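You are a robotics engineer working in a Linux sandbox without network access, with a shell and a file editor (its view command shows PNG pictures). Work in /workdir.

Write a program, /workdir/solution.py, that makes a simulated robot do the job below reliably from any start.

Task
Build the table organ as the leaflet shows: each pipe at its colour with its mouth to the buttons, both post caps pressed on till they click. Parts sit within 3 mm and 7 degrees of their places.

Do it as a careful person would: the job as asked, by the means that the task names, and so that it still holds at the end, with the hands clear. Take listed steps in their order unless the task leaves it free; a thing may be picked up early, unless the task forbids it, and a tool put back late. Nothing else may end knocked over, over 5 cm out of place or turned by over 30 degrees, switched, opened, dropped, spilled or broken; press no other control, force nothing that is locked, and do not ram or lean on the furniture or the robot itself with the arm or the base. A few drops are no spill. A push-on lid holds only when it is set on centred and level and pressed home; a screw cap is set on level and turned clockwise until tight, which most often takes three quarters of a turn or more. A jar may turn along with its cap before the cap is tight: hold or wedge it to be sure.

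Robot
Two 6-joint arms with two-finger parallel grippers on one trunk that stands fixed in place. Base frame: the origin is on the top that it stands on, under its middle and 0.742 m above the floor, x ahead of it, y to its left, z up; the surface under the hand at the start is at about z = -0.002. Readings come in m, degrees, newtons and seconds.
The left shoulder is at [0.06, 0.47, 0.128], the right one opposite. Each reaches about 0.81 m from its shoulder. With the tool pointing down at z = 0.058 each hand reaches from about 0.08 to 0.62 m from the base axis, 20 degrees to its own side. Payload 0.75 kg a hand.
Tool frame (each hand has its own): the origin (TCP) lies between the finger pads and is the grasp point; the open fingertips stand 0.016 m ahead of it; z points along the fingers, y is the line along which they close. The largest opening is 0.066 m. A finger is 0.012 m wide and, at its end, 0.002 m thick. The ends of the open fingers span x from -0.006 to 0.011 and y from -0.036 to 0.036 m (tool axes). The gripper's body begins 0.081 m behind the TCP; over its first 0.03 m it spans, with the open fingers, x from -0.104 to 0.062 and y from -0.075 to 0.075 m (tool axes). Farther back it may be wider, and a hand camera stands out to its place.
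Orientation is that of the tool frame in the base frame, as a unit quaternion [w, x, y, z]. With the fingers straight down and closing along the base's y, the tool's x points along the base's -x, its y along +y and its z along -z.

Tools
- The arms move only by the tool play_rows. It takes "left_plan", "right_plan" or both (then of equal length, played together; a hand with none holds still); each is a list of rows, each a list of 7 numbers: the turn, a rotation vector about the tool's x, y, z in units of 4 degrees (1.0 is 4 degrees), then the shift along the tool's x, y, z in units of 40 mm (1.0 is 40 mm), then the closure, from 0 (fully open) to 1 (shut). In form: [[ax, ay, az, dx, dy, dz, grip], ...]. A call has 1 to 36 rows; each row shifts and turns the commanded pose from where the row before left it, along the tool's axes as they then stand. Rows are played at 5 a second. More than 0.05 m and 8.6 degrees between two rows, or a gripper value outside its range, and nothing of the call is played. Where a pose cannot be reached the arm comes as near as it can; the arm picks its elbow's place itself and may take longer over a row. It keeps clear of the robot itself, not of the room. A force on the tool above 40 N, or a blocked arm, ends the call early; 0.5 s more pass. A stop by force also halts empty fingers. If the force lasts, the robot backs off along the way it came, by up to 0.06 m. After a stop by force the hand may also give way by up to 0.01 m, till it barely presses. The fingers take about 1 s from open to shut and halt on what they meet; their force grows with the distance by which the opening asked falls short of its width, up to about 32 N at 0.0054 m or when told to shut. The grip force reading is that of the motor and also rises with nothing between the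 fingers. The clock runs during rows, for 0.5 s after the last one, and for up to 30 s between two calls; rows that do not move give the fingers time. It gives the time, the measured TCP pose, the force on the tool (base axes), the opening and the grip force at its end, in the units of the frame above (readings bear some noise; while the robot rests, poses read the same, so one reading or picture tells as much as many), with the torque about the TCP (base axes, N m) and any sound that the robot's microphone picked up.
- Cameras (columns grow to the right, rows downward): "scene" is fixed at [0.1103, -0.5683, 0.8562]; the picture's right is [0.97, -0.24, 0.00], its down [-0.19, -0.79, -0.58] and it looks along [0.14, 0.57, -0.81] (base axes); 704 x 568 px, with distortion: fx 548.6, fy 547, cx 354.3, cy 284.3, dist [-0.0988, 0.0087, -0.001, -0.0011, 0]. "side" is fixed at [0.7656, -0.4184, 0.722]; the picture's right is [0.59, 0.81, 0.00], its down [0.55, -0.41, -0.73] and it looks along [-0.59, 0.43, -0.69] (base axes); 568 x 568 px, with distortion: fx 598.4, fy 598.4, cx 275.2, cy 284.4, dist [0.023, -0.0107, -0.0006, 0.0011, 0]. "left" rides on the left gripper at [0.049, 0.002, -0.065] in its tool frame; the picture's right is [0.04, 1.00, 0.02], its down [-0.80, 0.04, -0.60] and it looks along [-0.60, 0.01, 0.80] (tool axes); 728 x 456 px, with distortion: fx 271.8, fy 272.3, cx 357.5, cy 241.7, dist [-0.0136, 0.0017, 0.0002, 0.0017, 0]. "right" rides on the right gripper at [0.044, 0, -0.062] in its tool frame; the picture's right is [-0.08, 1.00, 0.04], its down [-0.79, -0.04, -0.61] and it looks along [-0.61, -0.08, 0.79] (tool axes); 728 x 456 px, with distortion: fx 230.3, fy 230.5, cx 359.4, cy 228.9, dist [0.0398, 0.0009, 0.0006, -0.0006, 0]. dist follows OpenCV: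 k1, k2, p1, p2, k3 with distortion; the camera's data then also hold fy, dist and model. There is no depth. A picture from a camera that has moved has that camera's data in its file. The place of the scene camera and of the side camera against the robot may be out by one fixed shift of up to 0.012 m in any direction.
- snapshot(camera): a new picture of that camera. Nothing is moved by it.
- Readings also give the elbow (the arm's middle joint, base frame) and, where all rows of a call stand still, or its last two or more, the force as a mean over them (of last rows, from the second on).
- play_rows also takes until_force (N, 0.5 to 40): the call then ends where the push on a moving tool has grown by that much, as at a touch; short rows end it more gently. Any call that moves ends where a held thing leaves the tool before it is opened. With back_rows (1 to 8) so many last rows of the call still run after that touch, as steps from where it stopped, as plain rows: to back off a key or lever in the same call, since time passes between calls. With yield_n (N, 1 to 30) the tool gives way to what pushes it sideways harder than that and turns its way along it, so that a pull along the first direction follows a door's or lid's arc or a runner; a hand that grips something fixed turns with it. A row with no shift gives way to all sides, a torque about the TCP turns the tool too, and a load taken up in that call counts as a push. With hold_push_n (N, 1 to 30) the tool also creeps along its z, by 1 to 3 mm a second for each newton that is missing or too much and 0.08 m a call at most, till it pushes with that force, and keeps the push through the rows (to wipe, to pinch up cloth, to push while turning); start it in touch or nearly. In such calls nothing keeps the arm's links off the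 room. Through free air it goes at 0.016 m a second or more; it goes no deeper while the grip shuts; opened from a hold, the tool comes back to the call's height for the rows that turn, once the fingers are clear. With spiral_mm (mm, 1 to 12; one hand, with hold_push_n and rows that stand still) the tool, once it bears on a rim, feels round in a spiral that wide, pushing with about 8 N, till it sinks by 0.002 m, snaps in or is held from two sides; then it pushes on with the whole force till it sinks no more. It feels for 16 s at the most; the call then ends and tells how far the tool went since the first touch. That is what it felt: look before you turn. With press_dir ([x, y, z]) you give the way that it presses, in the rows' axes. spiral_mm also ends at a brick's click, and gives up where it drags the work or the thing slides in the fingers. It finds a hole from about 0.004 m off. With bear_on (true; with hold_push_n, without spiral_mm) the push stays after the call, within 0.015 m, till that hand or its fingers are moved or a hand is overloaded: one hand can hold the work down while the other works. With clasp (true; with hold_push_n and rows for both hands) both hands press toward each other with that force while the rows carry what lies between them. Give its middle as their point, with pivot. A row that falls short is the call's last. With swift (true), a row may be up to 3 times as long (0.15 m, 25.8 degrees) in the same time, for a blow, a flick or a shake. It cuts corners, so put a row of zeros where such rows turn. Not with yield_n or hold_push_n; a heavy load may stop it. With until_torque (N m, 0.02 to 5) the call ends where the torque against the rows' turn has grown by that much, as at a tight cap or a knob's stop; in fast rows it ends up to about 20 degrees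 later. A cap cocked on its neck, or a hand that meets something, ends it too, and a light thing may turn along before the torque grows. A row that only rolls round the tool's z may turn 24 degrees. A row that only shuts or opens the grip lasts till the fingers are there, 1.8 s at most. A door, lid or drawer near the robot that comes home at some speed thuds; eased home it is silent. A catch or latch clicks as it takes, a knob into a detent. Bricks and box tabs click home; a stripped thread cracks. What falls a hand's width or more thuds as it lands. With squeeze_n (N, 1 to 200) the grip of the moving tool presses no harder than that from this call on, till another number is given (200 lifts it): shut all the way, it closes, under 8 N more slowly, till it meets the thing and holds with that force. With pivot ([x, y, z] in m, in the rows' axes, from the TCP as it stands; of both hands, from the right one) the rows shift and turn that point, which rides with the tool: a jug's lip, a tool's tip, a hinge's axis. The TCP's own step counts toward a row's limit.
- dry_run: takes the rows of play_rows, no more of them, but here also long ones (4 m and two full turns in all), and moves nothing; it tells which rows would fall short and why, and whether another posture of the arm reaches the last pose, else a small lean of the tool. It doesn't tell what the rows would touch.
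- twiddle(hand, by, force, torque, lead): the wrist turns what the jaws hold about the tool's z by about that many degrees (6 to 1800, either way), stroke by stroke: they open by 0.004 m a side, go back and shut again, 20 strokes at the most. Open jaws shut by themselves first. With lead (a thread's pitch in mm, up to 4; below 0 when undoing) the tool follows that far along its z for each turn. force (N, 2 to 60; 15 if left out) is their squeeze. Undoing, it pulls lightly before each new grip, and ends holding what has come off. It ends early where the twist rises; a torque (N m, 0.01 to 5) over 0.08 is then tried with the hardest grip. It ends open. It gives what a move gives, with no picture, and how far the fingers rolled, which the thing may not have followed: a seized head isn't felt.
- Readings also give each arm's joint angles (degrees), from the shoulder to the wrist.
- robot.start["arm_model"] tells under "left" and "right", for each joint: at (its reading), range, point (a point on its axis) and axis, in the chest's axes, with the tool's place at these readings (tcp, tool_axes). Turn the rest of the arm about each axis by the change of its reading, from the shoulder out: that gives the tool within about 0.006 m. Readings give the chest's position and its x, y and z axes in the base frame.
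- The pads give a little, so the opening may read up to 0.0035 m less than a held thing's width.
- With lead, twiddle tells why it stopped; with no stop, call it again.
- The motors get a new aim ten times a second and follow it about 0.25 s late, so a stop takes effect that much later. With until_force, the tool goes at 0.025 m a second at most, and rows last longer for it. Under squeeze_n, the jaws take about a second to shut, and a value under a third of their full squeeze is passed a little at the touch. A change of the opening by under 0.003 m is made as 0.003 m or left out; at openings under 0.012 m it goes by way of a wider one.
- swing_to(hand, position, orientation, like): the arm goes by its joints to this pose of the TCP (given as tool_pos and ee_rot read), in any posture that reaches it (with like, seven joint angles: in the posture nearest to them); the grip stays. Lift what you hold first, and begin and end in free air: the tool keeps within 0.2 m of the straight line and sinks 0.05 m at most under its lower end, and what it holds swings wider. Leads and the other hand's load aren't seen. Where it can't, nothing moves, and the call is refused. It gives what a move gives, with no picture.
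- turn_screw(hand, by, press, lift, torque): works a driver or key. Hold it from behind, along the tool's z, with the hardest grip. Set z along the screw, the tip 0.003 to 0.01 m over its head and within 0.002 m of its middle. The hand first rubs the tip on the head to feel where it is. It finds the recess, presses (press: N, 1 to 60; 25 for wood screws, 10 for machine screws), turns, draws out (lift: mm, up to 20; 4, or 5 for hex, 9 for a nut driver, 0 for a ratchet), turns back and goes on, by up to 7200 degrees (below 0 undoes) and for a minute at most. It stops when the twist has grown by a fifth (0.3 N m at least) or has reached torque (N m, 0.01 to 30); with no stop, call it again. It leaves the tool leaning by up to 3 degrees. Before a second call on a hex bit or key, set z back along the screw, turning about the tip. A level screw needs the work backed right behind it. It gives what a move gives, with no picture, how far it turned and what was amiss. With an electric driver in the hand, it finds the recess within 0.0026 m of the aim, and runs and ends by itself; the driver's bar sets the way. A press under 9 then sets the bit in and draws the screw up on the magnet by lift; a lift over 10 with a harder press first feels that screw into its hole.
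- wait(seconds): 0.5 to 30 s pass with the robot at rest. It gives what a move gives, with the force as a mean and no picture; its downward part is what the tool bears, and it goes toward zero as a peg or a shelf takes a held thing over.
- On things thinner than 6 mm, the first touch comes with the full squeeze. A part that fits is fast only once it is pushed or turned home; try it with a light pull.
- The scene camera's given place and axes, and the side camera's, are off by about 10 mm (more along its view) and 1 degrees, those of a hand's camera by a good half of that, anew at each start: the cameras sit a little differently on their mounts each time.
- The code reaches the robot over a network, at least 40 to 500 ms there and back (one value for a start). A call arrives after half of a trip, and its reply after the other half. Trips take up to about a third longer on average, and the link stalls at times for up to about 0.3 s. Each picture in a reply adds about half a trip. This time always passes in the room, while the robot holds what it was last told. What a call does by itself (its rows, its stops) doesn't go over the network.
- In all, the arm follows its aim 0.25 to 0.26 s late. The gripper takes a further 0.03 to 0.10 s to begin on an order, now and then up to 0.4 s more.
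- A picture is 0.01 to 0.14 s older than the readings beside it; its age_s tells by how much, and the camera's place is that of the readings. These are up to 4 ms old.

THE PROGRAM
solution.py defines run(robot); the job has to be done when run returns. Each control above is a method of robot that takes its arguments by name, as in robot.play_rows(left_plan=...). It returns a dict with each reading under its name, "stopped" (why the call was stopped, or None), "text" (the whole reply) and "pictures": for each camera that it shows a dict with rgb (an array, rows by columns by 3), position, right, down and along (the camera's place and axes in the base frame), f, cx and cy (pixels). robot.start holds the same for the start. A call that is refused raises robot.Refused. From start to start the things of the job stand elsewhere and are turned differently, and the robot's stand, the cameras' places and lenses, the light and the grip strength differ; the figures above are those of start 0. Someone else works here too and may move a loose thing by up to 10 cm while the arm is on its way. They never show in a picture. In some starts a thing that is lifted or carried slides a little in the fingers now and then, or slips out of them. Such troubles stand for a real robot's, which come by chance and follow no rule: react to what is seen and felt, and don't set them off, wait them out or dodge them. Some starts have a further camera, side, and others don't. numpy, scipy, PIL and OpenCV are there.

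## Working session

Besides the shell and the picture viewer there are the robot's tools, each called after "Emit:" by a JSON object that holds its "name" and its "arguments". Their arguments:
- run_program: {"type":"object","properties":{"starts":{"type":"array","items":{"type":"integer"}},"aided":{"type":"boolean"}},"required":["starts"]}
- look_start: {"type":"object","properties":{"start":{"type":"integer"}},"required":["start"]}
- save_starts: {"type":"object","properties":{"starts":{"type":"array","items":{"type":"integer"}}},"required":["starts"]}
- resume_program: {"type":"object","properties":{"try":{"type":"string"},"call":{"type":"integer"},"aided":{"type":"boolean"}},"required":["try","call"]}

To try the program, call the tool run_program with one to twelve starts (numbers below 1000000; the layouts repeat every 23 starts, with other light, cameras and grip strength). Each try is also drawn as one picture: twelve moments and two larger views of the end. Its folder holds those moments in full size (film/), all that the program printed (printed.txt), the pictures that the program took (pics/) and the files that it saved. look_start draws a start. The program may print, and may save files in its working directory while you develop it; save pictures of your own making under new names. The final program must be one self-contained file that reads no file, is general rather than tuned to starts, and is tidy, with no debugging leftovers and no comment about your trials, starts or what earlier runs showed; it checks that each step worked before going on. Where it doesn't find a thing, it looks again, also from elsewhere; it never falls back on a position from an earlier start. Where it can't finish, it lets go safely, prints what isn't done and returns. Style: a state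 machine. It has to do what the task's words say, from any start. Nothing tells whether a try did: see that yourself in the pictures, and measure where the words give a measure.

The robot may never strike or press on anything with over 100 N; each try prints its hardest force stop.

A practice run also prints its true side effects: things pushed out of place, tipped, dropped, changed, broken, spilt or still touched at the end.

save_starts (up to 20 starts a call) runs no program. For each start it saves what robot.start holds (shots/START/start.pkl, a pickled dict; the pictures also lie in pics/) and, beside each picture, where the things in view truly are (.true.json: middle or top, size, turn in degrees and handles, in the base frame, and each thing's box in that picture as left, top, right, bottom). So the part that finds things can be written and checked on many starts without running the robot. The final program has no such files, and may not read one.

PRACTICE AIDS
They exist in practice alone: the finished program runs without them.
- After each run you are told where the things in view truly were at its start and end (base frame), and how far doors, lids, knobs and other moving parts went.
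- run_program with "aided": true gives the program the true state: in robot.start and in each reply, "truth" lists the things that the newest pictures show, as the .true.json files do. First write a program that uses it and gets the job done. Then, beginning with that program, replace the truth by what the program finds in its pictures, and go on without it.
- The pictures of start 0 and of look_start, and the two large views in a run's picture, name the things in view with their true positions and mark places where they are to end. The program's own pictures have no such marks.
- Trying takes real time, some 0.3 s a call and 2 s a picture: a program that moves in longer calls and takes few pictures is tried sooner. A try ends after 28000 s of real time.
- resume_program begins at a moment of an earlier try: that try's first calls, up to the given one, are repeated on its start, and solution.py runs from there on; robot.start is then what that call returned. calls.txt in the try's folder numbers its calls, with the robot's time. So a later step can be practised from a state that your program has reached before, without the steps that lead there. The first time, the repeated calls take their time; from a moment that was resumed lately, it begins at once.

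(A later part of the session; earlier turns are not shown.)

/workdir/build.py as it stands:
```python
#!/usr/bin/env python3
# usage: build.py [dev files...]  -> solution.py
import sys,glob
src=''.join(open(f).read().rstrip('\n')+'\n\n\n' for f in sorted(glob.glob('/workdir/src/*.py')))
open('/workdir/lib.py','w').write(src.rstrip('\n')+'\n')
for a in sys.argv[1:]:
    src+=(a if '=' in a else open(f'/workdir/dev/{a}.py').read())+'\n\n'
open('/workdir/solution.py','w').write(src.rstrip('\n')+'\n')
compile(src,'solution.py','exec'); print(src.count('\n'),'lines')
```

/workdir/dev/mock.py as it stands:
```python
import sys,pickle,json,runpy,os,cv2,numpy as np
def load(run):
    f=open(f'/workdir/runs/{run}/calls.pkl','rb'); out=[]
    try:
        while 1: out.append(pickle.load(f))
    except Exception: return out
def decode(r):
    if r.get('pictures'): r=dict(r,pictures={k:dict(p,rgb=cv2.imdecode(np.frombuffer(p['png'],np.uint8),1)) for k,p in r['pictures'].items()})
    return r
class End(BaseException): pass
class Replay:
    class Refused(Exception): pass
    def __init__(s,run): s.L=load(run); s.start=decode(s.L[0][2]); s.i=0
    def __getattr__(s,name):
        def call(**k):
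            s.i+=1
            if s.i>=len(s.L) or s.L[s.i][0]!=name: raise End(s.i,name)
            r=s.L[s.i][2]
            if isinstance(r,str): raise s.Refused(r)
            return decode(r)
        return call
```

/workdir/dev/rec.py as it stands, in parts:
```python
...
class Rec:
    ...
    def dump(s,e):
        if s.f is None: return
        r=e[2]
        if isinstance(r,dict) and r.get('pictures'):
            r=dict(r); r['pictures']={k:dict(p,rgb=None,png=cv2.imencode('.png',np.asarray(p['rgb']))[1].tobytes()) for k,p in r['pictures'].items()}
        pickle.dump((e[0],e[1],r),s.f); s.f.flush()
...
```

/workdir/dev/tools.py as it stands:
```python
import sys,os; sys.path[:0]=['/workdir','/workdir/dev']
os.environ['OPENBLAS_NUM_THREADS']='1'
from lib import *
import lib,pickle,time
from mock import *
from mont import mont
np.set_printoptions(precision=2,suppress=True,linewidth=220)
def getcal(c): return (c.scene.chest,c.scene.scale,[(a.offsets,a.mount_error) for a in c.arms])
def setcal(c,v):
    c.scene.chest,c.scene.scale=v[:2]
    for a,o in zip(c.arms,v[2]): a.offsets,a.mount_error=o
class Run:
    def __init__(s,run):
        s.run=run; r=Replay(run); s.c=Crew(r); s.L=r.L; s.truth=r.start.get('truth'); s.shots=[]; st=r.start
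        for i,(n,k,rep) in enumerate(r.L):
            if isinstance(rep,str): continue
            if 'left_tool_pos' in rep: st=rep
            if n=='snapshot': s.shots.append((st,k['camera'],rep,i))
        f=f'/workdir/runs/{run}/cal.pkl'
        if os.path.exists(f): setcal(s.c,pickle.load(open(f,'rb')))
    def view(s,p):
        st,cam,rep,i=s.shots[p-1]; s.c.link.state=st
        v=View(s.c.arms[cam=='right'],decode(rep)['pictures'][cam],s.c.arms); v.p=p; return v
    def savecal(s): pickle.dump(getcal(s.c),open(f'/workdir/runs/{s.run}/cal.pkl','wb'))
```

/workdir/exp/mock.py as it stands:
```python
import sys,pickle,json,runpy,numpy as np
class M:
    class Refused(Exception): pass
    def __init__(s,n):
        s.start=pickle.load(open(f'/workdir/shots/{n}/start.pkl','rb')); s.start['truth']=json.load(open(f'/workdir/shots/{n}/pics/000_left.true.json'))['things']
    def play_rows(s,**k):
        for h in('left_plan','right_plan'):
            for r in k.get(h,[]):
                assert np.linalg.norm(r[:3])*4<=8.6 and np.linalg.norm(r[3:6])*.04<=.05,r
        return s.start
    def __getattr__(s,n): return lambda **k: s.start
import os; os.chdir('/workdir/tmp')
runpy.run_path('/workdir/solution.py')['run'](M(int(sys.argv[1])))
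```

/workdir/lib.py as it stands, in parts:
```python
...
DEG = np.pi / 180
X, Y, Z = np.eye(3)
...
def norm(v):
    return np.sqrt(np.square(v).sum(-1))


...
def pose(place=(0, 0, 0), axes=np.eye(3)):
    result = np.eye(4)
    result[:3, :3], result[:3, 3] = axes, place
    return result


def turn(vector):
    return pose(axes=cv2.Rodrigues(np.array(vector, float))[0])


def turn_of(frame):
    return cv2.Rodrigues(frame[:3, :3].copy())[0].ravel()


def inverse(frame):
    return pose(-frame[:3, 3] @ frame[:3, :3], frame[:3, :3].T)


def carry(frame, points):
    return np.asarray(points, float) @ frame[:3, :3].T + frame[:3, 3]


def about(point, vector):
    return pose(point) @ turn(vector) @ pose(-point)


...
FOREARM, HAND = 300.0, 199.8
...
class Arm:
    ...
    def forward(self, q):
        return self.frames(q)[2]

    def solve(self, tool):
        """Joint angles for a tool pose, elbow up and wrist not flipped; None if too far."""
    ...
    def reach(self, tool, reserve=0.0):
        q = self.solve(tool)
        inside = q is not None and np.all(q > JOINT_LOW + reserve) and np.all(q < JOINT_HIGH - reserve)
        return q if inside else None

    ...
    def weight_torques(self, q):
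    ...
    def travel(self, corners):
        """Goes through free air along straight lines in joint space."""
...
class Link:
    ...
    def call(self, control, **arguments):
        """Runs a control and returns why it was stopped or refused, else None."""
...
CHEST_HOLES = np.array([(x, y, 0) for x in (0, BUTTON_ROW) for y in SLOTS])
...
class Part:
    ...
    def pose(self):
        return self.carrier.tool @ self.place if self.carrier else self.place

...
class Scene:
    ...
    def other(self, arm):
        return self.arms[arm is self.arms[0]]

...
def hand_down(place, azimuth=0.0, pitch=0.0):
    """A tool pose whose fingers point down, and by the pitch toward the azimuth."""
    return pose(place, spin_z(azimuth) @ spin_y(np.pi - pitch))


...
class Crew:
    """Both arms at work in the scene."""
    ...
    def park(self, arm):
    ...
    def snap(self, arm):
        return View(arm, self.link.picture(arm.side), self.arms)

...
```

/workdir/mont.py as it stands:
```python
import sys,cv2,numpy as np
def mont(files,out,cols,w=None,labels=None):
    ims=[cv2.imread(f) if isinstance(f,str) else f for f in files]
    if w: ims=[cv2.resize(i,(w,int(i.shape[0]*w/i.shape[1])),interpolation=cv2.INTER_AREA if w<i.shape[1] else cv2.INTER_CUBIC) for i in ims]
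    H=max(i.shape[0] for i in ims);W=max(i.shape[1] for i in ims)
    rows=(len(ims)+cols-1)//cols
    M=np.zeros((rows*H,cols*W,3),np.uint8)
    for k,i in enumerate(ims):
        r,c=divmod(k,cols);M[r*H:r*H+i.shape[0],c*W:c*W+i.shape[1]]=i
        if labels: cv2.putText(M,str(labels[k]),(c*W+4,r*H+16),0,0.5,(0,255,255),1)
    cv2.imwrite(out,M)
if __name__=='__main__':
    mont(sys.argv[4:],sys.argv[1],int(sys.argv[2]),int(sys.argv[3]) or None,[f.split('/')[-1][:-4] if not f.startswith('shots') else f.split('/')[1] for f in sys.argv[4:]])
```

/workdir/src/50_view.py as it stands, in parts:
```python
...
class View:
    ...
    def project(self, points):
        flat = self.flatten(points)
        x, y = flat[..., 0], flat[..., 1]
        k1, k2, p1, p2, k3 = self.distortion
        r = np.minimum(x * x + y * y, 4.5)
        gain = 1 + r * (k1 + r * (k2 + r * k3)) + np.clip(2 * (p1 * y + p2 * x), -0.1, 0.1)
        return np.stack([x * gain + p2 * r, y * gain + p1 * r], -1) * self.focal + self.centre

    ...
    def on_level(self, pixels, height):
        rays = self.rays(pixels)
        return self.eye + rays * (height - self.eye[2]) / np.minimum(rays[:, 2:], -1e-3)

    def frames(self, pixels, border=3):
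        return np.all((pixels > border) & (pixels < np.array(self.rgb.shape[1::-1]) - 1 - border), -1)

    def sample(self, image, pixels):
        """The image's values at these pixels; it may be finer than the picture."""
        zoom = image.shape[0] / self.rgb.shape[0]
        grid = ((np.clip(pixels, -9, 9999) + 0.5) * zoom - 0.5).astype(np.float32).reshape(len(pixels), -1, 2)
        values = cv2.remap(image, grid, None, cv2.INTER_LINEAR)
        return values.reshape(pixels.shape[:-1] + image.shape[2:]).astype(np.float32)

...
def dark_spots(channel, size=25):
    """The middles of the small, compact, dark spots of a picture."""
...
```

```bash
cd /workdir; cat > tmp/t.py <<'E'
from tools import *
for a in sys.argv[1:]:
    n,side=a[:-1],a[-1]=='r'
    r=Run(f'011_start{n}'); c=r.c; arm=c.arms[side]; V=[(r.view(p),h,px) for p,h,px in pickle.load(open(f'/workdir/runs/{r.run}/sight.pkl','rb')) if r.shots[p-1][1]==arm.side]
    H=carry(c.scene.chest,c.scene.scale*CHEST_HOLES)
    for v,h,px in V:
        base=inverse(arm.forward(v.read_joints))@v.read_pose@arm.mount_fix; P=v.pose.copy()
        def f(x):
            v.pose=arm.forward(v.read_joints+arm.offsets+x*DEG)@base; v.eye=v.pose[:3,3]; return np.r_[(v.project(H[h])-px).ravel()/.15,x/.4]
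        q=least_squares(f,np.zeros(6)); d=v.pose@inverse(P)
        print(a,'%2d'%v.p,len(h),'%.2f'%(.15*q.fun[:-6].std()),'dq',q.x,'q',(v.read_joints/DEG).round(),'G',arm.weight_torques(v.read_joints)[3:],'dR',turn_of(d)/DEG,'dp',(v.eye-P[:3,3]).round(1),r.shots[v.p-1][2]['pictures'][arm.side]['age_s'])
E
./py tmp/t.py 2r 9l
```

```text
2r 16 11 0.07 dq [ 0.07  0.09 -0.17 -0.01  0.21  0.04] q [61. 15. 67. -3. 83. 62.] G [0.14 0.29 0.02] dR [-0.11  0.06  0.01] dp [-0.4  0.3  0.2] 0.031
2r 17 16 0.07 dq [ 0.19  0.31 -0.6  -0.39  0.07  0.3 ] q [ 17.  11. 107.  65.  74.  15.] G [-0.72 -0.3   0.07] dR [-0.31 -0.1   0.28] dp [ 1.3  1.3 -0.1] 0.045
2r 18 13 0.11 dq [ 0.4   0.04  0.12 -0.47 -0.68  0.53] q [  50.   -7.  122.   42.   15. -155.] G [-0.24  0.47 -0.08] dR [ 0.07 -0.33 -0.12] dp [-1.   1.1 -0.2] 0.039
2r 19 14 0.09 dq [-0.05  0.1  -0.   -0.39  0.08  0.24] q [  75.   -9.  138. -121.   18.  -70.] G [ 0.22 -0.55  0.03] dR [-0.02 -0.13  0.05] dp [ 0.2  0.2 -0.3] 0.042
2r 20 14 0.06 dq [ 0.23  0.06  0.1   0.22 -0.22 -0.2 ] q [ 58. -16. 125.   2.  20. 162.] G [0.02 0.7  0.02] dR [0.09 0.03 0.29] dp [-1.5  1.  -0.6] 0.053
2r 21 13 0.07 dq [-0.02  0.01 -0.1   0.06  0.    0.13] q [  72.   40.   30.  -14.   93. -160.] G [0.19 0.21 0.01] dR [ 0.15  0.04 -0.12] dp [ 0.2 -0.1  0.5] 0.027
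2r 22 15 0.09 dq [ 0.28  0.02 -0.45 -0.64  0.39  0.66] q [ 46.  46.  33.  18. 106. -59.] G [-0.36 -0.02  0.02] dR [-0.59 -0.48 -0.38] dp [-1.4  0.5  2.3] 0.04
2r 23 15 0.15 dq [-0.24 -0.52  0.71  0.3   0.02  0.54] q [ 54.  50.  25.  20.  98. 133.] G [-0.25  0.07 -0.01] dR [-0.11  0.46 -0.68] dp [ 1.2 -2.1  1.6] 0.042
2r 24 15 0.07 dq [-0.21  0.05 -0.2   0.6  -0.05 -0.68] q [ 80.  19.  94. -41.  46. 157.] G [0.49 0.12 0.06] dR [-0.12  0.34  0.1 ] dp [0.9 0.1 0.1] 0.053
2r 25 12 0.05 dq [ 0.14  0.4  -0.35 -0.35  0.44  0.12] q [ 81.  21.  93. -50.  65. -77.] G [ 0.56 -0.09 -0.01] dR [-0.28 -0.41 -0.11] dp [-0.5  1.3 -0.4] 0.045
2r 26 13 0.09 dq [ 0.13  0.19 -0.35 -0.29  0.14  0.26] q [  57.   18.   81.   -0.   62. -136.] G [-0.06  0.27 -0.02] dR [-0.09 -0.2  -0.09] dp [0.2 1.1 0.5] 0.043
2r 27 12 0.07 dq [-0.1   0.24 -0.43 -0.18  0.6  -0.02] q [ 48.  -2. 123.  40.  21.  27.] G [-0.12  0.49  0.07] dR [-0.21  0.2   0.32] dp [0.7 0.5 0.4] 0.051
2r 28 11 0.12 dq [ 0.09  0.14  0.04  0.54 -0.15 -0.6 ] q [ 52.   6. 125. 123.  14.  97.] G [-0.2  -0.56 -0.06] dR [-0.17 -0.08 -0.06] dp [-0.1  0.1 -1.1] 0.034
2r 30 7 0.10 dq [ 0.42  0.53 -0.22 -0.14 -0.21  0.39] q [  33.  -33.  126.    2.   64. -159.] G [-0.06  0.31 -0.02] dR [-0.05  0.07  0.07] dp [ 1.2  2.5 -0.7] 0.046
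2r 31 15 0.07 dq [ 0.46  0.04  0.09 -0.59 -0.04  0.6 ] q [  44.  -29.  126.  -18.   51. -141.] G [ 0.19  0.42 -0.01] dR [-0.15 -0.28  0.06] dp [-0.7  1.1 -0.1] 0.024
2r 33 7 0.08 dq [ 0.19  0.23 -0.12 -0.15 -0.17  0.27] q [  35.   -2.   86.    1.   73. -157.] G [-0.05  0.31 -0.02] dR [-0.01 -0.09 -0.07] dp [ 0.6  1.6 -0.6] 0.048
9l  3 16 0.07 dq [ 0.44 -0.01  0.1  -0.61 -0.2   0.49] q [-61.  14.  68.   3.  82. -62.] G [-0.14  0.3  -0.02] dR [-0.36  0.36 -0.12] dp [1.9 0.9 0.1] 0.022
9l  4 16 0.07 dq [ 0.6  -0.41  0.38 -0.65 -0.79  0.6 ] q [-83.   0. 106.  48.  57.  -3.] G [-0.55  0.18  0.07] dR [-0.34  0.55 -0.18] dp [ 2.2  1.7 -0.4] 0.025
9l  5 16 0.06 dq [ 0.59 -0.52  0.12  0.27 -0.77 -0.18] q [-85.  -8. 144. 115.  36.  47.] G [-0.35 -0.62 -0.01] dR [-0.28  0.42 -0.04] dp [2.  1.4 1.2] 0.023
9l  6 16 0.11 dq [ 0.23  0.23 -0.24 -0.93  0.14  1.02] q [-53.  -9. 116. -12.  29. 165.] G [0.13 0.6  0.04] dR [-0.17  0.16 -0.29] dp [ 1.1 -0.9  0. ] 0.046
9l  7 16 0.07 dq [ 0.36  0.37 -0.39 -0.56  0.52  0.62] q [ -44.   -7.  119.  -40.   32. -136.] G [0.29 0.36 0.01] dR [-0.13  0.26 -0.19] dp [ 2.1 -0.2 -0.1] 0.043
9l  8 16 0.10 dq [ 0.29 -0.06  0.04 -0.34 -0.07  0.23] q [-70.  39.  34.  20.  98. 147.] G [-0.26  0.09 -0.02] dR [-0.13  0.26 -0.05] dp [ 1.8  0.9 -0.1] 0.037
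9l  9 16 0.07 dq [ 0.3  -0.37  0.32 -0.59 -0.35  0.15] q [-80.  45.  49.  45.  94.  38.] G [-0.65 -0.07  0.05] dR [-0.34  0.57 -0.  ] dp [1.8 1.2 0.5] 0.05
9l 10 12 0.13 dq [ 0.33  0.07  0.15 -0.65  0.2   0.55] q [-54.  50.  27. -12.  94.   7.] G [ 0.2   0.25 -0.02] dR [-0.14  0.62 -0.4 ] dp [ 1.4  1.7 -0.9] 0.038
9l 11 16 0.12 dq [ 0.2   0.09 -0.06 -0.32  0.02  0.33] q [ -62.   48.   28.   -0.   93. -151.] G [-0.04  0.1  -0.01] dR [-0.11  0.24 -0.21] dp [ 1.   0.4 -0.5] 0.053
9l 12 15 0.07 dq [ 0.37  0.2  -0.2  -0.92  0.17  0.89] q [-60.  26.  79.   6.  57.  58.] G [-0.    0.36  0.03] dR [-0.19  0.65 -0.26] dp [ 1.5  0.3 -1.2] 0.027
9l 13 13 0.07 dq [ 0.2  -0.19  0.18 -0.29 -0.34  0.11] q [-81.  25.  86.  49.  49. 142.] G [-0.52  0.07 -0.05] dR [-0.25  0.27 -0.  ] dp [1.1 0.8 0.5] 0.05
9l 14 11 0.06 dq [ 0.34 -0.15  0.25 -0.13 -0.68  0.07] q [ -77.   10.  108.   51.   41. -159.] G [-0.51  0.04 -0.07] dR [-0.4   0.22 -0.1 ] dp [1.3 0.7 0.2] 0.046
9l 15 16 0.12 dq [ 0.39  0.36 -0.13  1.37  0.6  -1.15] q [ -48.    2.  133. -116.   20.  -93.] G [ 0.24 -0.52  0.05] dR [ 0.03  0.45 -0.36] dp [ 1.1  0.1 -2. ] 0.022
9l 36 10 0.05 dq [ 0.19  0.07 -0.18 -0.33  0.29  0.26] q [ -58.    4.  102.  -26.   54. -101.] G [ 0.26  0.28 -0.02] dR [-0.13  0.25 -0.08] dp [0.8 0.1 0.8] 0.023
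9l 37 6 0.09 dq [ 0.49  0.18 -0.01 -0.27 -0.11  0.43] q [-46.  -5. 102.   6.  95.  17.] G [-0.07 -0.12  0.  ] dR [-0.23  0.31  0.11] dp [ 1.8  0.9 -0.9] 0.041
```

```bash
cd /workdir; cat > dev/lin.py <<'E'
from tools import *
def prep(a,pre='011'):
    f=f'/workdir/tmp/lin_{pre}_{a}.pkl'
    if os.path.exists(f): return pickle.load(open(f,'rb'))
    n,side=a[:-1],a[-1]=='r'
    r=Run(f'{pre}_start{n}'); c=r.c; arm=c.arms[side]; V=[(r.view(p),h,px) for p,h,px in pickle.load(open(f'/workdir/runs/{r.run}/sight.pkl','rb')) if r.shots[p-1][1]==arm.side]
    H=carry(c.scene.chest,c.scene.scale*CHEST_HOLES); out=[]
    for v,h,px in V:
        u0=v.project(H[h]); J=np.array([(v.project(carry(inverse(pose(e[:3])@turn(e[3:])),H[h]))-u0).ravel()/1e-5 for e in np.eye(6)*1e-5]).T
        js=(v.project(H[h]+1e-5*(H[h]-H.mean(0)))-u0).ravel()/1e-5
        q=v.read_joints+arm.offsets; u,fo,t=arm.frames(q); w=t[:3,3]-HAND*t[:3,2]; st=r.shots[v.p-1][0]
        A=np.array([Z,u[:3,1],u[:3,1],fo[:3,2],fo[:3,1],t[:3,2]]); P=np.array([arm.shoulder,arm.shoulder,fo[:3,3],w,w,w])
        tau=((np.cross((t[:3,3]-P)/1e3,st[arm.side+'_force'])+st[arm.side+'_moment'])*A).sum(1)
        out.append(dict(p=v.p,J=J,js=js,r=(px-u0).ravel(),q=q,A=A,P=P,t=t,fo=fo,u=u,G=arm.weight_torques(q),tau=tau,time=st['time_s'],off=arm.offsets))
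    pickle.dump(out,open(f,'wb')); return out
def rotc(A,P): return np.c_[np.cross(P,A),A].T
def trc(A): return np.c_[A,0*A].T
def JQ(d): return rotc(d['A'],d['P'])
def basecols(d): return np.c_[JQ(d)*.05,trc(d['t'][:3,:3].T)*8,rotc(d['t'][:3,:3].T,d['t'][:3,3])*.02,trc(np.eye(3))*10,rotc(Z[None],d['P'][0])*.05]
def test(D,fn,sig=.2):
    A=np.vstack([np.c_[d['J']@np.c_[fn(d),basecols(d)],d['js']*.02] for d in D]); r=np.concatenate([d['r'] for d in D]); g=np.concatenate([[i]*len(d['r']) for i,d in enumerate(D)])
    sol=lambda m: np.linalg.solve(A[m].T@A[m]+np.eye(A.shape[1])*sig**2*6,A[m].T@r[m])
    x=sol(g>=0); cv=np.concatenate([r[g==i]-A[g==i]@sol(g!=i) for i in range(len(D))])
    return (r-A@x).std(),np.sqrt(np.mean(cv**2)),x[:-17]
E
cat > tmp/t.py <<'E'
from lin import *
I=np.eye(3)
M=dict(base=lambda d:np.zeros((6,0)),
 split=lambda d:rotc(d['A'],d['t'][:3,3])*.05,
 baserot=lambda d:np.c_[rotc(I,d['t'][:3,3])*.05,rotc(I,d['P'][0])*.02],
 tau=lambda d:JQ(d)*d['tau']*[.002,.002,.002,.02,.02,.02],
 time=lambda d:JQ(d)*d['time']*1e-4,
 cross=lambda d:np.hstack([JQ(d)*np.sin(d['q'][k])*.01 for k in range(6)]+[JQ(d)*np.cos(d['q'][k])*.01 for k in range(6)]),
 toolg=lambda d:np.hstack([np.c_[rotc(d['t'][:3,:3].T,d['t'][:3,3])*.02,trc(d['t'][:3,:3].T)*3]*g for g in d['t'][2,:3]]),
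 pos=lambda d:np.hstack([np.c_[rotc(I,d['t'][:3,3])*.02,trc(I)*3]*g/200 for g in d['t'][:3,3]-(350,0,200)]))
for k in range(6): M[f'by{k}']=lambda d,k=k:np.c_[JQ(d)*np.sin(d['q'][k]),JQ(d)*np.cos(d['q'][k])]*.02
AR=['2r','9l','3r','6l','19r','8l','15r','19l']; DD=[prep(a) for a in AR]; print(AR)
for n,f in M.items(): print('%8s'%n,' '.join('%.2f/%.2f'%test(D,f)[:2] for D in DD))
E
./py tmp/t.py
```

```text
['2r', '9l', '3r', '6l', '19r', '8l', '15r', '19l']
    base 1.17/1.82 0.88/1.52 0.43/0.56 0.37/0.45 0.35/0.55 0.29/0.35 0.27/0.38 0.21/0.35
   split 1.06/2.15 0.75/1.58 0.42/0.64 0.35/0.49 0.30/0.51 0.25/0.32 0.23/0.36 0.19/0.34
 baserot 1.06/2.09 0.74/1.62 0.30/0.51 0.36/0.49 0.29/0.53 0.26/0.35 0.19/0.30 0.16/0.28
     tau 1.14/2.21 0.78/1.78 0.41/0.64 0.37/0.51 0.32/0.64 0.28/0.39 0.25/0.42 0.18/0.36
    time 1.06/2.27 0.77/1.94 0.38/0.73 0.36/0.53 0.30/0.51 0.27/0.34 0.25/0.40 0.20/0.43
   cross 0.11/2.00 0.09/1.34 0.08/1.11 0.26/1.82 0.09/1.68 0.19/0.76 0.07/0.73 0.08/0.62
   toolg 0.86/2.57 0.65/1.98 0.38/0.87 0.33/0.58 0.22/0.53 0.25/0.40 0.19/0.38 0.13/0.29
     pos 0.75/1.94 0.63/2.00 0.35/0.76 0.33/0.59 0.25/0.61 0.24/0.39 0.16/0.35 0.16/0.58
     by0 1.01/2.53 0.54/1.63 0.37/0.87 0.34/0.57 0.29/0.84 0.24/0.33 0.20/0.45 0.15/0.47
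     by1 0.62/1.51 0.56/1.63 0.34/0.67 0.36/1.16 0.28/0.71 0.27/0.59 0.24/0.52 0.15/0.44
     by2 0.80/2.26 0.65/1.96 0.37/0.83 0.35/0.65 0.31/0.82 0.28/0.46 0.24/0.52 0.15/0.36
     by3 0.89/3.14 0.56/2.87 0.28/1.25 0.34/1.06 0.30/1.25 0.25/0.42 0.20/0.47 0.15/0.45
     by4 0.75/1.87 0.45/1.40 0.31/0.61 0.33/1.00 0.29/0.81 0.26/0.38 0.22/0.44 0.15/0.31
     by5 1.00/3.19 0.50/1.45 0.36/0.74 0.35/0.61 0.28/0.66 0.26/0.38 0.21/0.37 0.17/0.56
```

```bash
cd /workdir; cat > tmp/t.py <<'E'
from lin import *
I=np.eye(3)
AR=['2r','9l','3r','6l','19r','8l','15r','19l']; DD=[prep(a) for a in AR]; print(AR)
def free(D,cols,S):
    return test(D,lambda d:np.hstack([cols(d)[:,S]*(e is d)*.03 for e in D]))
R=[]
for k in (1,2,3):
    for S in itertools.combinations(range(6),k): R.append((k,[free(D,JQ,list(S))[0] for D in DD],S))
for k in (1,2,3):
    for _,v,S in sorted([r for r in R if r[0]==k],key=lambda r:sum(r[1][:2]))[:4]: print(S,np.array(v))
print('rotTCP',np.array([free(D,lambda d:rotc(I,d['t'][:3,3]),[0,1,2])[0] for D in DD]))
print('trans',np.array([free(D,lambda d:trc(I)*200,[0,1,2])[0] for D in DD]))
print('all',np.array([free(D,JQ,list(range(6)))[0] for D in DD]))
E
./py tmp/t.py; grep -h "cal" runs/011_start2/log.txt | tail -13 | cut -c1-140;  grep -h "cal left" runs/011_start9/log.txt | cut -c1-140
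```

```text
['2r', '9l', '3r', '6l', '19r', '8l', '15r', '19l']
(2,) [0.77 0.44 0.35 0.35 0.22 0.26 0.19 0.14]
(4,) [0.6  0.61 0.38 0.33 0.18 0.25 0.19 0.16]
(0,) [0.77 0.46 0.3  0.34 0.29 0.25 0.23 0.15]
(1,) [0.79 0.49 0.34 0.36 0.29 0.26 0.21 0.13]
(0, 2) [0.32 0.13 0.17 0.31 0.17 0.21 0.09 0.09]
(0, 4) [0.31 0.21 0.21 0.31 0.13 0.21 0.13 0.1 ]
(0, 1) [0.3  0.24 0.21 0.31 0.16 0.23 0.16 0.09]
(3, 4) [0.32 0.24 0.24 0.3  0.13 0.2  0.11 0.09]
(0, 1, 2) [0.13 0.1  0.14 0.28 0.1  0.2  0.08 0.08]
(3, 4, 5) [0.13 0.14 0.18 0.29 0.11 0.19 0.1  0.08]
(0, 2, 4) [0.19 0.1  0.14 0.29 0.1  0.19 0.08 0.08]
(0, 1, 4) [0.17 0.12 0.13 0.29 0.1  0.2  0.08 0.08]
rotTCP [0.21 0.16 0.11 0.28 0.11 0.19 0.09 0.08]
trans [0.19 0.14 0.12 0.28 0.1  0.2  0.08 0.08]
all [0.07 0.07 0.06 0.25 0.07 0.17 0.07 0.07]
  53  113.9 p16  cal right True 0.65 1.02 [375.03  38.36  45.86] 11 0.06 [376.95   5.24  45.85] 96.14 [ 0.11  0.27  0.62 -3.04  2.63  0.18]
  56  120.5 p17  cal right True 0.81 0.93 [380.97  -5.37  45.85] 16 0.04 [372.31   2.11  45.88] 96.14 [ 0.55  0.49 -0.39 -3.21  3.7   1.11]
  59  131.1 p18  cal right True 0.79 0.99 [370.57   9.84  45.88] 13 0.18 [373.44   2.88  45.79] 96.14 [ 0.37  0.72 -0.51 -3.46  3.76  0.8 ]
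  62  138.4 p19  cal right True 0.78 0.96 [373.01   4.75  45.79] 14 0.24 [373.93   3.14  46.24] 96.22 [ 0.29  0.58 -0.46 -3.4   3.77  0.62]
  66  152.3 p20  cal right True 0.86 0.96 [376.23   1.69  46.24] 14 0.84 [371.74   1.65  46.24] 96.33 [ 0.41  0.64 -0.37 -3.38  3.84  1.1 ]
  70  166.0 p21  cal right True 0.72 0.96 [369.44   3.1   46.24] 13 0.49 [373.4    2.73  46.36] 96.38 [ 0.33  0.51 -0.38 -3.45  3.75  0.81]
  73  173.2 p22  cal right True 0.74 0.96 [372.92   4.59  46.36] 15 0.24 [372.93   2.47  45.9 ] 96.33 [ 0.35  0.64 -0.41 -3.47  3.8   1.07]
  76  181.2 p23  cal right True 0.75 0.96 [374.38   4.78  45.9 ] 15 1.68 [374.28   3.34  45.69] 96.53 [ 0.27  0.62 -0.49 -3.46  3.77  0.55]
  79  186.0 p24  cal right True 0.79 0.97 [374.28   3.34  45.69] 15 0.42 [373.89   3.11  45.71] 96.41 [ 0.32  0.61 -0.46 -3.49  3.75  0.71]
  82  195.4 p25  cal right True 0.78 0.96 [372.01   2.68  45.71] 12 0.25 [373.13   2.64  45.54] 96.33 [ 0.34  0.43 -0.26 -3.48  3.75  0.94]
  85  199.9 p26  cal right True 0.75 0.96 [373.13   2.64  45.54] 13 0.45 [372.84   2.42  45.66] 96.41 [ 0.34  0.45 -0.26 -3.46  3.78  1.  ]
  88  208.4 p27  cal right True 0.74 0.96 [372.84   2.42  45.66] 12 0.43 [372.6    2.24  45.61] 96.48 [ 0.37  0.48 -0.27 -3.47  3.81  1.03]
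  91  215.5 p28  cal right True 0.62 0.96 [373.63   6.43  45.61] 11 1.44 [372.42   2.15  45.04] 96.55 [ 0.41  0.53 -0.22 -3.51  3.77  1.12]
   9    8.1 p3   cal left True 0.61 1.02 [411.01 -38.11  45.  ] 16 0.04 [362.27 -27.88  39.62] 94.32 [ 0.08  0.84  1.11 -4.57  1.68 -0.79]
  12   21.3 p4   cal left True 0.85 0.89 [343.66 -12.53  39.62] 16 0.04 [366.71 -21.9   45.55] 96.77 [ 0.05 -0.25  0.03 -4.12  3.4  -1.77]
  15   29.0 p5   cal left True 0.88 0.97 [366.71 -21.9   45.55] 16 0.04 [367.24 -24.31  43.91] 96.50 [ 0.05  0.25 -0.38 -4.1   3.25 -1.7 ]
  18   35.0 p6   cal left True 0.85 0.97 [371.12 -22.42  43.91] 16 0.12 [365.24 -19.73  51.57] 98.51 [ 0.05 -0.77  0.15 -4.25  3.62 -1.03]
  22   47.7 p7   cal left True 0.87 0.99 [363.23 -21.66  51.57] 16 0.24 [366.86 -22.46  48.09] 95.75 [ 0.05 -0.61  0.01 -4.14  3.41 -0.95]
  26   60.6 p8   cal left True 0.83 0.96 [364.91 -24.34  48.09] 16 0.17 [368.49 -23.24  46.84] 97.64 [ 0.04 -1.02  0.39 -4.    3.21 -1.1 ]
  29   66.5 p9   cal left True 0.83 0.98 [368.49 -23.24  46.84] 16 0.26 [367.5  -22.48  46.73] 95.80 [ 0.04 -0.79  0.24 -4.02  3.29 -1.23]
  32   71.0 p10  cal left True 0.76 0.96 [367.43 -26.31  46.73] 12 0.25 [367.78 -23.32  45.69] 96.73 [ 0.02 -0.38 -0.   -4.03  3.33 -1.42]
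  35   77.5 p11  cal left True 0.86 0.97 [365.85 -23.29  45.69] 16 0.28 [367.73 -23.48  47.56] 97.08 [ 0.02 -0.67  0.09 -4.    3.33 -1.  ]
  38   85.4 p12  cal left True 0.76 0.97 [367.73 -23.48  47.56] 15 0.62 [367.67 -23.31  45.82] 96.95 [ 0.01 -0.48  0.08 -3.97  3.32 -1.01]
  41   91.4 p13  cal left True 0.81 0.97 [367.67 -23.31  45.82] 13 0.14 [367.5  -23.41  45.89] 96.86 [-0.01 -0.47  0.07 -3.97  3.32 -1.09]
  45  102.1 p14  cal left True 0.77 0.97 [367.5  -23.41  45.89] 11 0.28 [367.18 -23.4   45.43] 96.55 [-0.02 -0.42  0.07 -3.99  3.32 -1.13]
  48  108.2 p15  cal left True 0.76 0.97 [369.03 -27.3   45.43] 16 1.66 [367.27 -23.21  44.  ] 96.50 [-0.03 -0.33  0.16 -3.94  3.24 -1.22]
```

```bash
cd /workdir; cat > dev/d2.py <<'E'
def main(robot):
    c=Crew(robot); sc=c.scene
    arm=c.arms[0]; c.park(sc.other(arm))
    place=hand_down((340,arm.sign*40,220),0,10*DEG); q0=arm.reach(about(place[:3,3],-arm.sign*20*DEG*X)@place); log(q0/DEG)
    arm.travel([arm.joints,q0]); c.snap(arm)
    for j,steps in ((5,[-50,-100,-50,0,45,90,135,180,215,180,135,90,45,0]),(0,[4,8,12,8,4,0,-4,-8,-4,0]),(1,[-3,-6,-9,-12,-6,0,4,0]),(2,[-4,-8,-12,-16,-8,0,4,0]),(3,[6,12,18,12,6,0,-6,-12,-18,-12,-6,0]),(4,[6,12,18,24,12,0,-6,-12,-6,0])):
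        for s in steps:
            arm.travel([arm.joints,q0+np.eye(6)[j]*s*DEG]); c.snap(arm); log('step',j,s)
    for i in range(3): c.link.call('wait',seconds=5); c.snap(arm); log('step',9,0)
E
python3 build.py rec d2
```

```text
1015 lines
```

Emit:
{"name": "run_program", "arguments": {"starts": [9], "aided": true}}

```text
start 9: the program ran to its end; ended at 193 s after 201 calls; force stops 0; side effects: none; picture: runs/012_start9/film.png
truly, at the start (base frame, m): pipe rack middle [0.228, 0.002, 0.014], turned 92.0 degrees; red tipped pipe middle [0.42, 0.188, 0.092], turned 90.0 degrees; organ button middle [0.37, 0.226, 0.02], turned -160.0 degrees; orange tipped pipe middle [0.422, -0.267, 0.083], turned 90.0 degrees; organ button middle [0.315, 0.24, 0.02], turned -78.0 degrees; yellow tipped pipe middle [0.42, 0.293, 0.076], turned -84.0 degrees; organ button middle [0.35, 0.323, 0.02], turned 85.0 degrees; green tipped pipe middle [0.42, 0.346, 0.072], turned 90.0 degrees; organ button middle [0.468, 0.418, 0.012], turned -68.0 degrees; teal tipped pipe middle [0.422, -0.319, 0.066], turned 174.0 degrees; organ button middle [0.368, -0.236, 0.02], turned -86.0 degrees; blue tipped pipe middle [0.422, -0.214, 0.061], turned 90.0 degrees; organ button middle [0.294, -0.269, 0.02], turned -165.0 degrees; purple tipped pipe middle [0.422, -0.372, 0.055], turned -6.0 degrees; organ button middle [0.339, -0.329, 0.02], turned -130.0 degrees; white tipped pipe middle [0.42, 0.241, 0.053], turned 6.0 degrees
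truly, at the end (base frame, m): pipe rack middle [0.228, 0.002, 0.014], turned 92.0 degrees; red tipped pipe middle [0.42, 0.188, 0.092], turned 90.0 degrees; organ button middle [0.37, 0.226, 0.02], turned -160.0 degrees; orange tipped pipe middle [0.422, -0.267, 0.083], turned 90.0 degrees; organ button middle [0.315, 0.24, 0.02], turned -78.0 degrees; yellow tipped pipe middle [0.42, 0.293, 0.076], turned -84.0 degrees; organ button middle [0.35, 0.323, 0.02], turned 85.0 degrees; green tipped pipe middle [0.42, 0.346, 0.072], turned 90.0 degrees; organ button middle [0.468, 0.418, 0.012], turned -68.0 degrees; teal tipped pipe middle [0.422, -0.319, 0.066], turned 174.0 degrees; organ button middle [0.368, -0.236, 0.02], turned -86.0 degrees; blue tipped pipe middle [0.422, -0.214, 0.061], turned 90.0 degrees; organ button middle [0.294, -0.269, 0.02], turned -165.0 degrees; purple tipped pipe middle [0.422, -0.372, 0.055], turned -6.0 degrees; organ button middle [0.339, -0.329, 0.02], turned -130.0 degrees; white tipped pipe middle [0.42, 0.241, 0.053], turned 6.0 degrees
```

```bash
cd /workdir; cp runs/011_start9/cal.pkl runs/012_start9/; cat > tmp/t.py <<'E'
from tools import *
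r=Run('012_start9'); c=r.c; arm=c.arms[0]; H=carry(c.scene.chest,c.scene.scale*CHEST_HOLES); S=[]
tags=['']+[l.split('step')[1].strip() for l in open('runs/012_start9/log.txt') if 'step' in l]
for p in range(3,len(r.shots)+1):
    v=r.view(p); sp=dark_spots(v.rgb[...,0]); sp=sp[v.frames(sp,12)&(v.sample(v.unmasked,sp)>.5)]; d=norm(v.project(H)[:,None]-sp); h=np.flatnonzero(d.min(1)<9); px=sp[d.argmin(1)[h]]
    if len(h)<5: print(p,'few'); continue
    S.append((p,h,px)); e=v.on_level(px,H[0,2])-H[h]; d=H[h]-H.mean(0); A=np.vstack([np.c_[1+0*h,0*h,-d[:,1],d[:,0]],np.c_[0*h,1+0*h,d[:,0],d[:,1]]]); x=np.linalg.lstsq(A,np.r_[e[:,0],e[:,1]],rcond=None)[0]
    print('%-7s'%tags[p-3],len(h),x*[1,1,57.3,100],arm.weight_torques(v.read_joints)[3:])
pickle.dump(S,open('runs/012_start9/sight.pkl','wb'))
E
./py tmp/t.py
```

```text
        16 [ 0.3   0.83  0.05 -0.  ] [-0.04  0.42 -0.03]
5 -50   14 [-0.51  1.11  0.08  0.05] [-0.05  0.34 -0.03]
5 -100  15 [-0.98  0.32  0.13  0.03] [ 0.01  0.29 -0.01]
5 -50   14 [-0.35  1.06  0.07 -0.01] [-0.05  0.34 -0.03]
5 0     16 [ 0.07  1.2   0.07 -0.16] [-0.04  0.42 -0.03]
5 45    15 [ 1.04  1.    0.07 -0.08] [ 0.02  0.45 -0.01]
5 90    14 [ 0.91  0.23  0.12 -0.05] [0.09 0.45 0.02]
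5 135   15 [ 0.61 -0.36  0.2   0.18] [0.14 0.38 0.03]
5 180   16 [-0.03 -0.95  0.17  0.34] [0.12 0.32 0.03]
5 215   16 [-0.65 -0.19  0.15  0.16] [0.08 0.29 0.02]
5 180   16 [-0.09 -0.68  0.19  0.28] [0.12 0.32 0.03]
5 135   15 [ 0.5  -0.76  0.16  0.34] [0.14 0.39 0.04]
5 90    14 [1.16 0.29 0.15 0.01] [0.09 0.45 0.02]
5 45    15 [ 1.1   1.05  0.08 -0.12] [ 0.02  0.46 -0.01]
5 0     16 [ 0.29  1.23  0.09 -0.05] [-0.04  0.42 -0.03]
0 4     12 [-0.12  1.34  0.12 -0.06] [-0.04  0.42 -0.03]
0 8     7 [-0.16  1.28  0.14 -0.09] [-0.04  0.42 -0.03]
20 few
0 8     7 [-0.18  1.3   0.15 -0.24] [-0.04  0.42 -0.03]
0 4     12 [ 0.02  1.3   0.11 -0.03] [-0.04  0.41 -0.03]
0 0     16 [ 0.02  1.25  0.07 -0.11] [-0.04  0.41 -0.03]
0 -4    16 [ 0.43  0.8   0.   -0.02] [-0.04  0.42 -0.03]
0 -8    15 [ 0.87  0.78 -0.02  0.15] [-0.03  0.41 -0.03]
0 -4    16 [ 0.36  1.16 -0.01  0.04] [-0.04  0.42 -0.03]
0 0     16 [ 0.42  1.26  0.07 -0.04] [-0.04  0.42 -0.03]
1 -3    16 [-0.16  1.46  0.02 -0.1 ] [-0.04  0.46 -0.04]
1 -6    16 [ 0.28  1.89  0.08 -0.19] [-0.04  0.5  -0.04]
1 -9    16 [-0.09  1.83  0.07 -0.18] [-0.04  0.55 -0.04]
1 -12   16 [ 0.01  2.17  0.07 -0.19] [-0.04  0.6  -0.05]
1 -6    16 [ 0.23  1.6   0.1  -0.16] [-0.04  0.51 -0.04]
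1 0     16 [ 0.34  1.33  0.06 -0.04] [-0.04  0.42 -0.03]
1 4     16 [0.48 1.14 0.04 0.05] [-0.04  0.36 -0.03]
1 0     16 [ 0.2   1.44  0.02 -0.02] [-0.04  0.42 -0.03]
2 -4    16 [ 0.17  1.48  0.04 -0.11] [-0.04  0.48 -0.04]
2 -8    16 [ 0.06  1.9   0.1  -0.11] [-0.04  0.54 -0.04]
2 -12   14 [ 0.45  1.6   0.13 -0.07] [-0.04  0.59 -0.05]
2 -16   11 [ 0.39  2.    0.21 -0.01] [-0.04  0.65 -0.05]
2 -8    16 [ 0.32  1.45  0.12 -0.07] [-0.04  0.53 -0.04]
2 0     16 [ 0.02  1.41  0.06 -0.09] [-0.04  0.42 -0.03]
2 4     16 [ 0.14  0.78  0.02 -0.06] [-0.04  0.35 -0.03]
2 0     16 [ 0.23  1.29  0.06 -0.11] [-0.04  0.41 -0.03]
3 6     13 [ 0.09  1.48  0.07 -0.1 ] [-0.13  0.42 -0.03]
3 12    8 [ 0.06  1.46  0.04 -0.23] [-0.22  0.41 -0.02]
3 18    5 [-0.25  1.24  0.11 -0.02] [-0.31  0.4  -0.02]
3 12    8 [ 0.14  1.65  0.04 -0.25] [-0.23  0.41 -0.02]
3 6     13 [0.31 1.32 0.1  0.04] [-0.13  0.42 -0.03]
3 0     16 [ 0.03  1.38  0.09 -0.03] [-0.04  0.42 -0.03]
3 -6    16 [ 0.34  1.19  0.02 -0.1 ] [ 0.05  0.4  -0.04]
3 -12   15 [ 0.41  0.78  0.03 -0.01] [ 0.14  0.41 -0.04]
3 -18   13 [ 0.43  0.63 -0.02 -0.08] [ 0.23  0.39 -0.05]
3 -12   15 [ 0.3   1.06  0.03 -0.05] [ 0.15  0.4  -0.04]
3 -6    15 [0.51 1.2  0.08 0.03] [ 0.05  0.41 -0.04]
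3 0     16 [ 0.21  1.26  0.08 -0.11] [-0.04  0.42 -0.03]
4 6     16 [-0.21  1.02  0.02 -0.14] [-0.03  0.32 -0.03]
4 12    16 [ 0.13  0.9   0.01 -0.11] [-0.04  0.23 -0.02]
4 18    14 [-0.1   0.44 -0.03 -0.12] [-0.04  0.13 -0.01]
4 24    12 [-0.46  0.42 -0.05 -0.18] [-0.03  0.03 -0.  ]
4 12    16 [ 0.1   0.83 -0.04 -0.08] [-0.04  0.22 -0.02]
4 0     16 [ 0.31  1.36  0.07 -0.01] [-0.04  0.42 -0.03]
4 -6    16 [ 0.48  1.35  0.11 -0.03] [-0.04  0.5  -0.04]
4 -12   13 [0.7  1.49 0.16 0.09] [-0.05  0.59 -0.05]
4 -6    16 [ 0.53  1.64  0.11 -0.02] [-0.04  0.52 -0.04]
4 0     16 [ 0.13  1.17  0.06 -0.04] [-0.04  0.42 -0.03]
9 0     16 [ 0.11  1.17  0.05 -0.04] [-0.04  0.42 -0.03]
9 0     16 [ 0.11  1.19  0.05 -0.05] [-0.04  0.42 -0.03]
9 0     16 [ 0.1   1.19  0.06 -0.07] [-0.04  0.42 -0.03]
```

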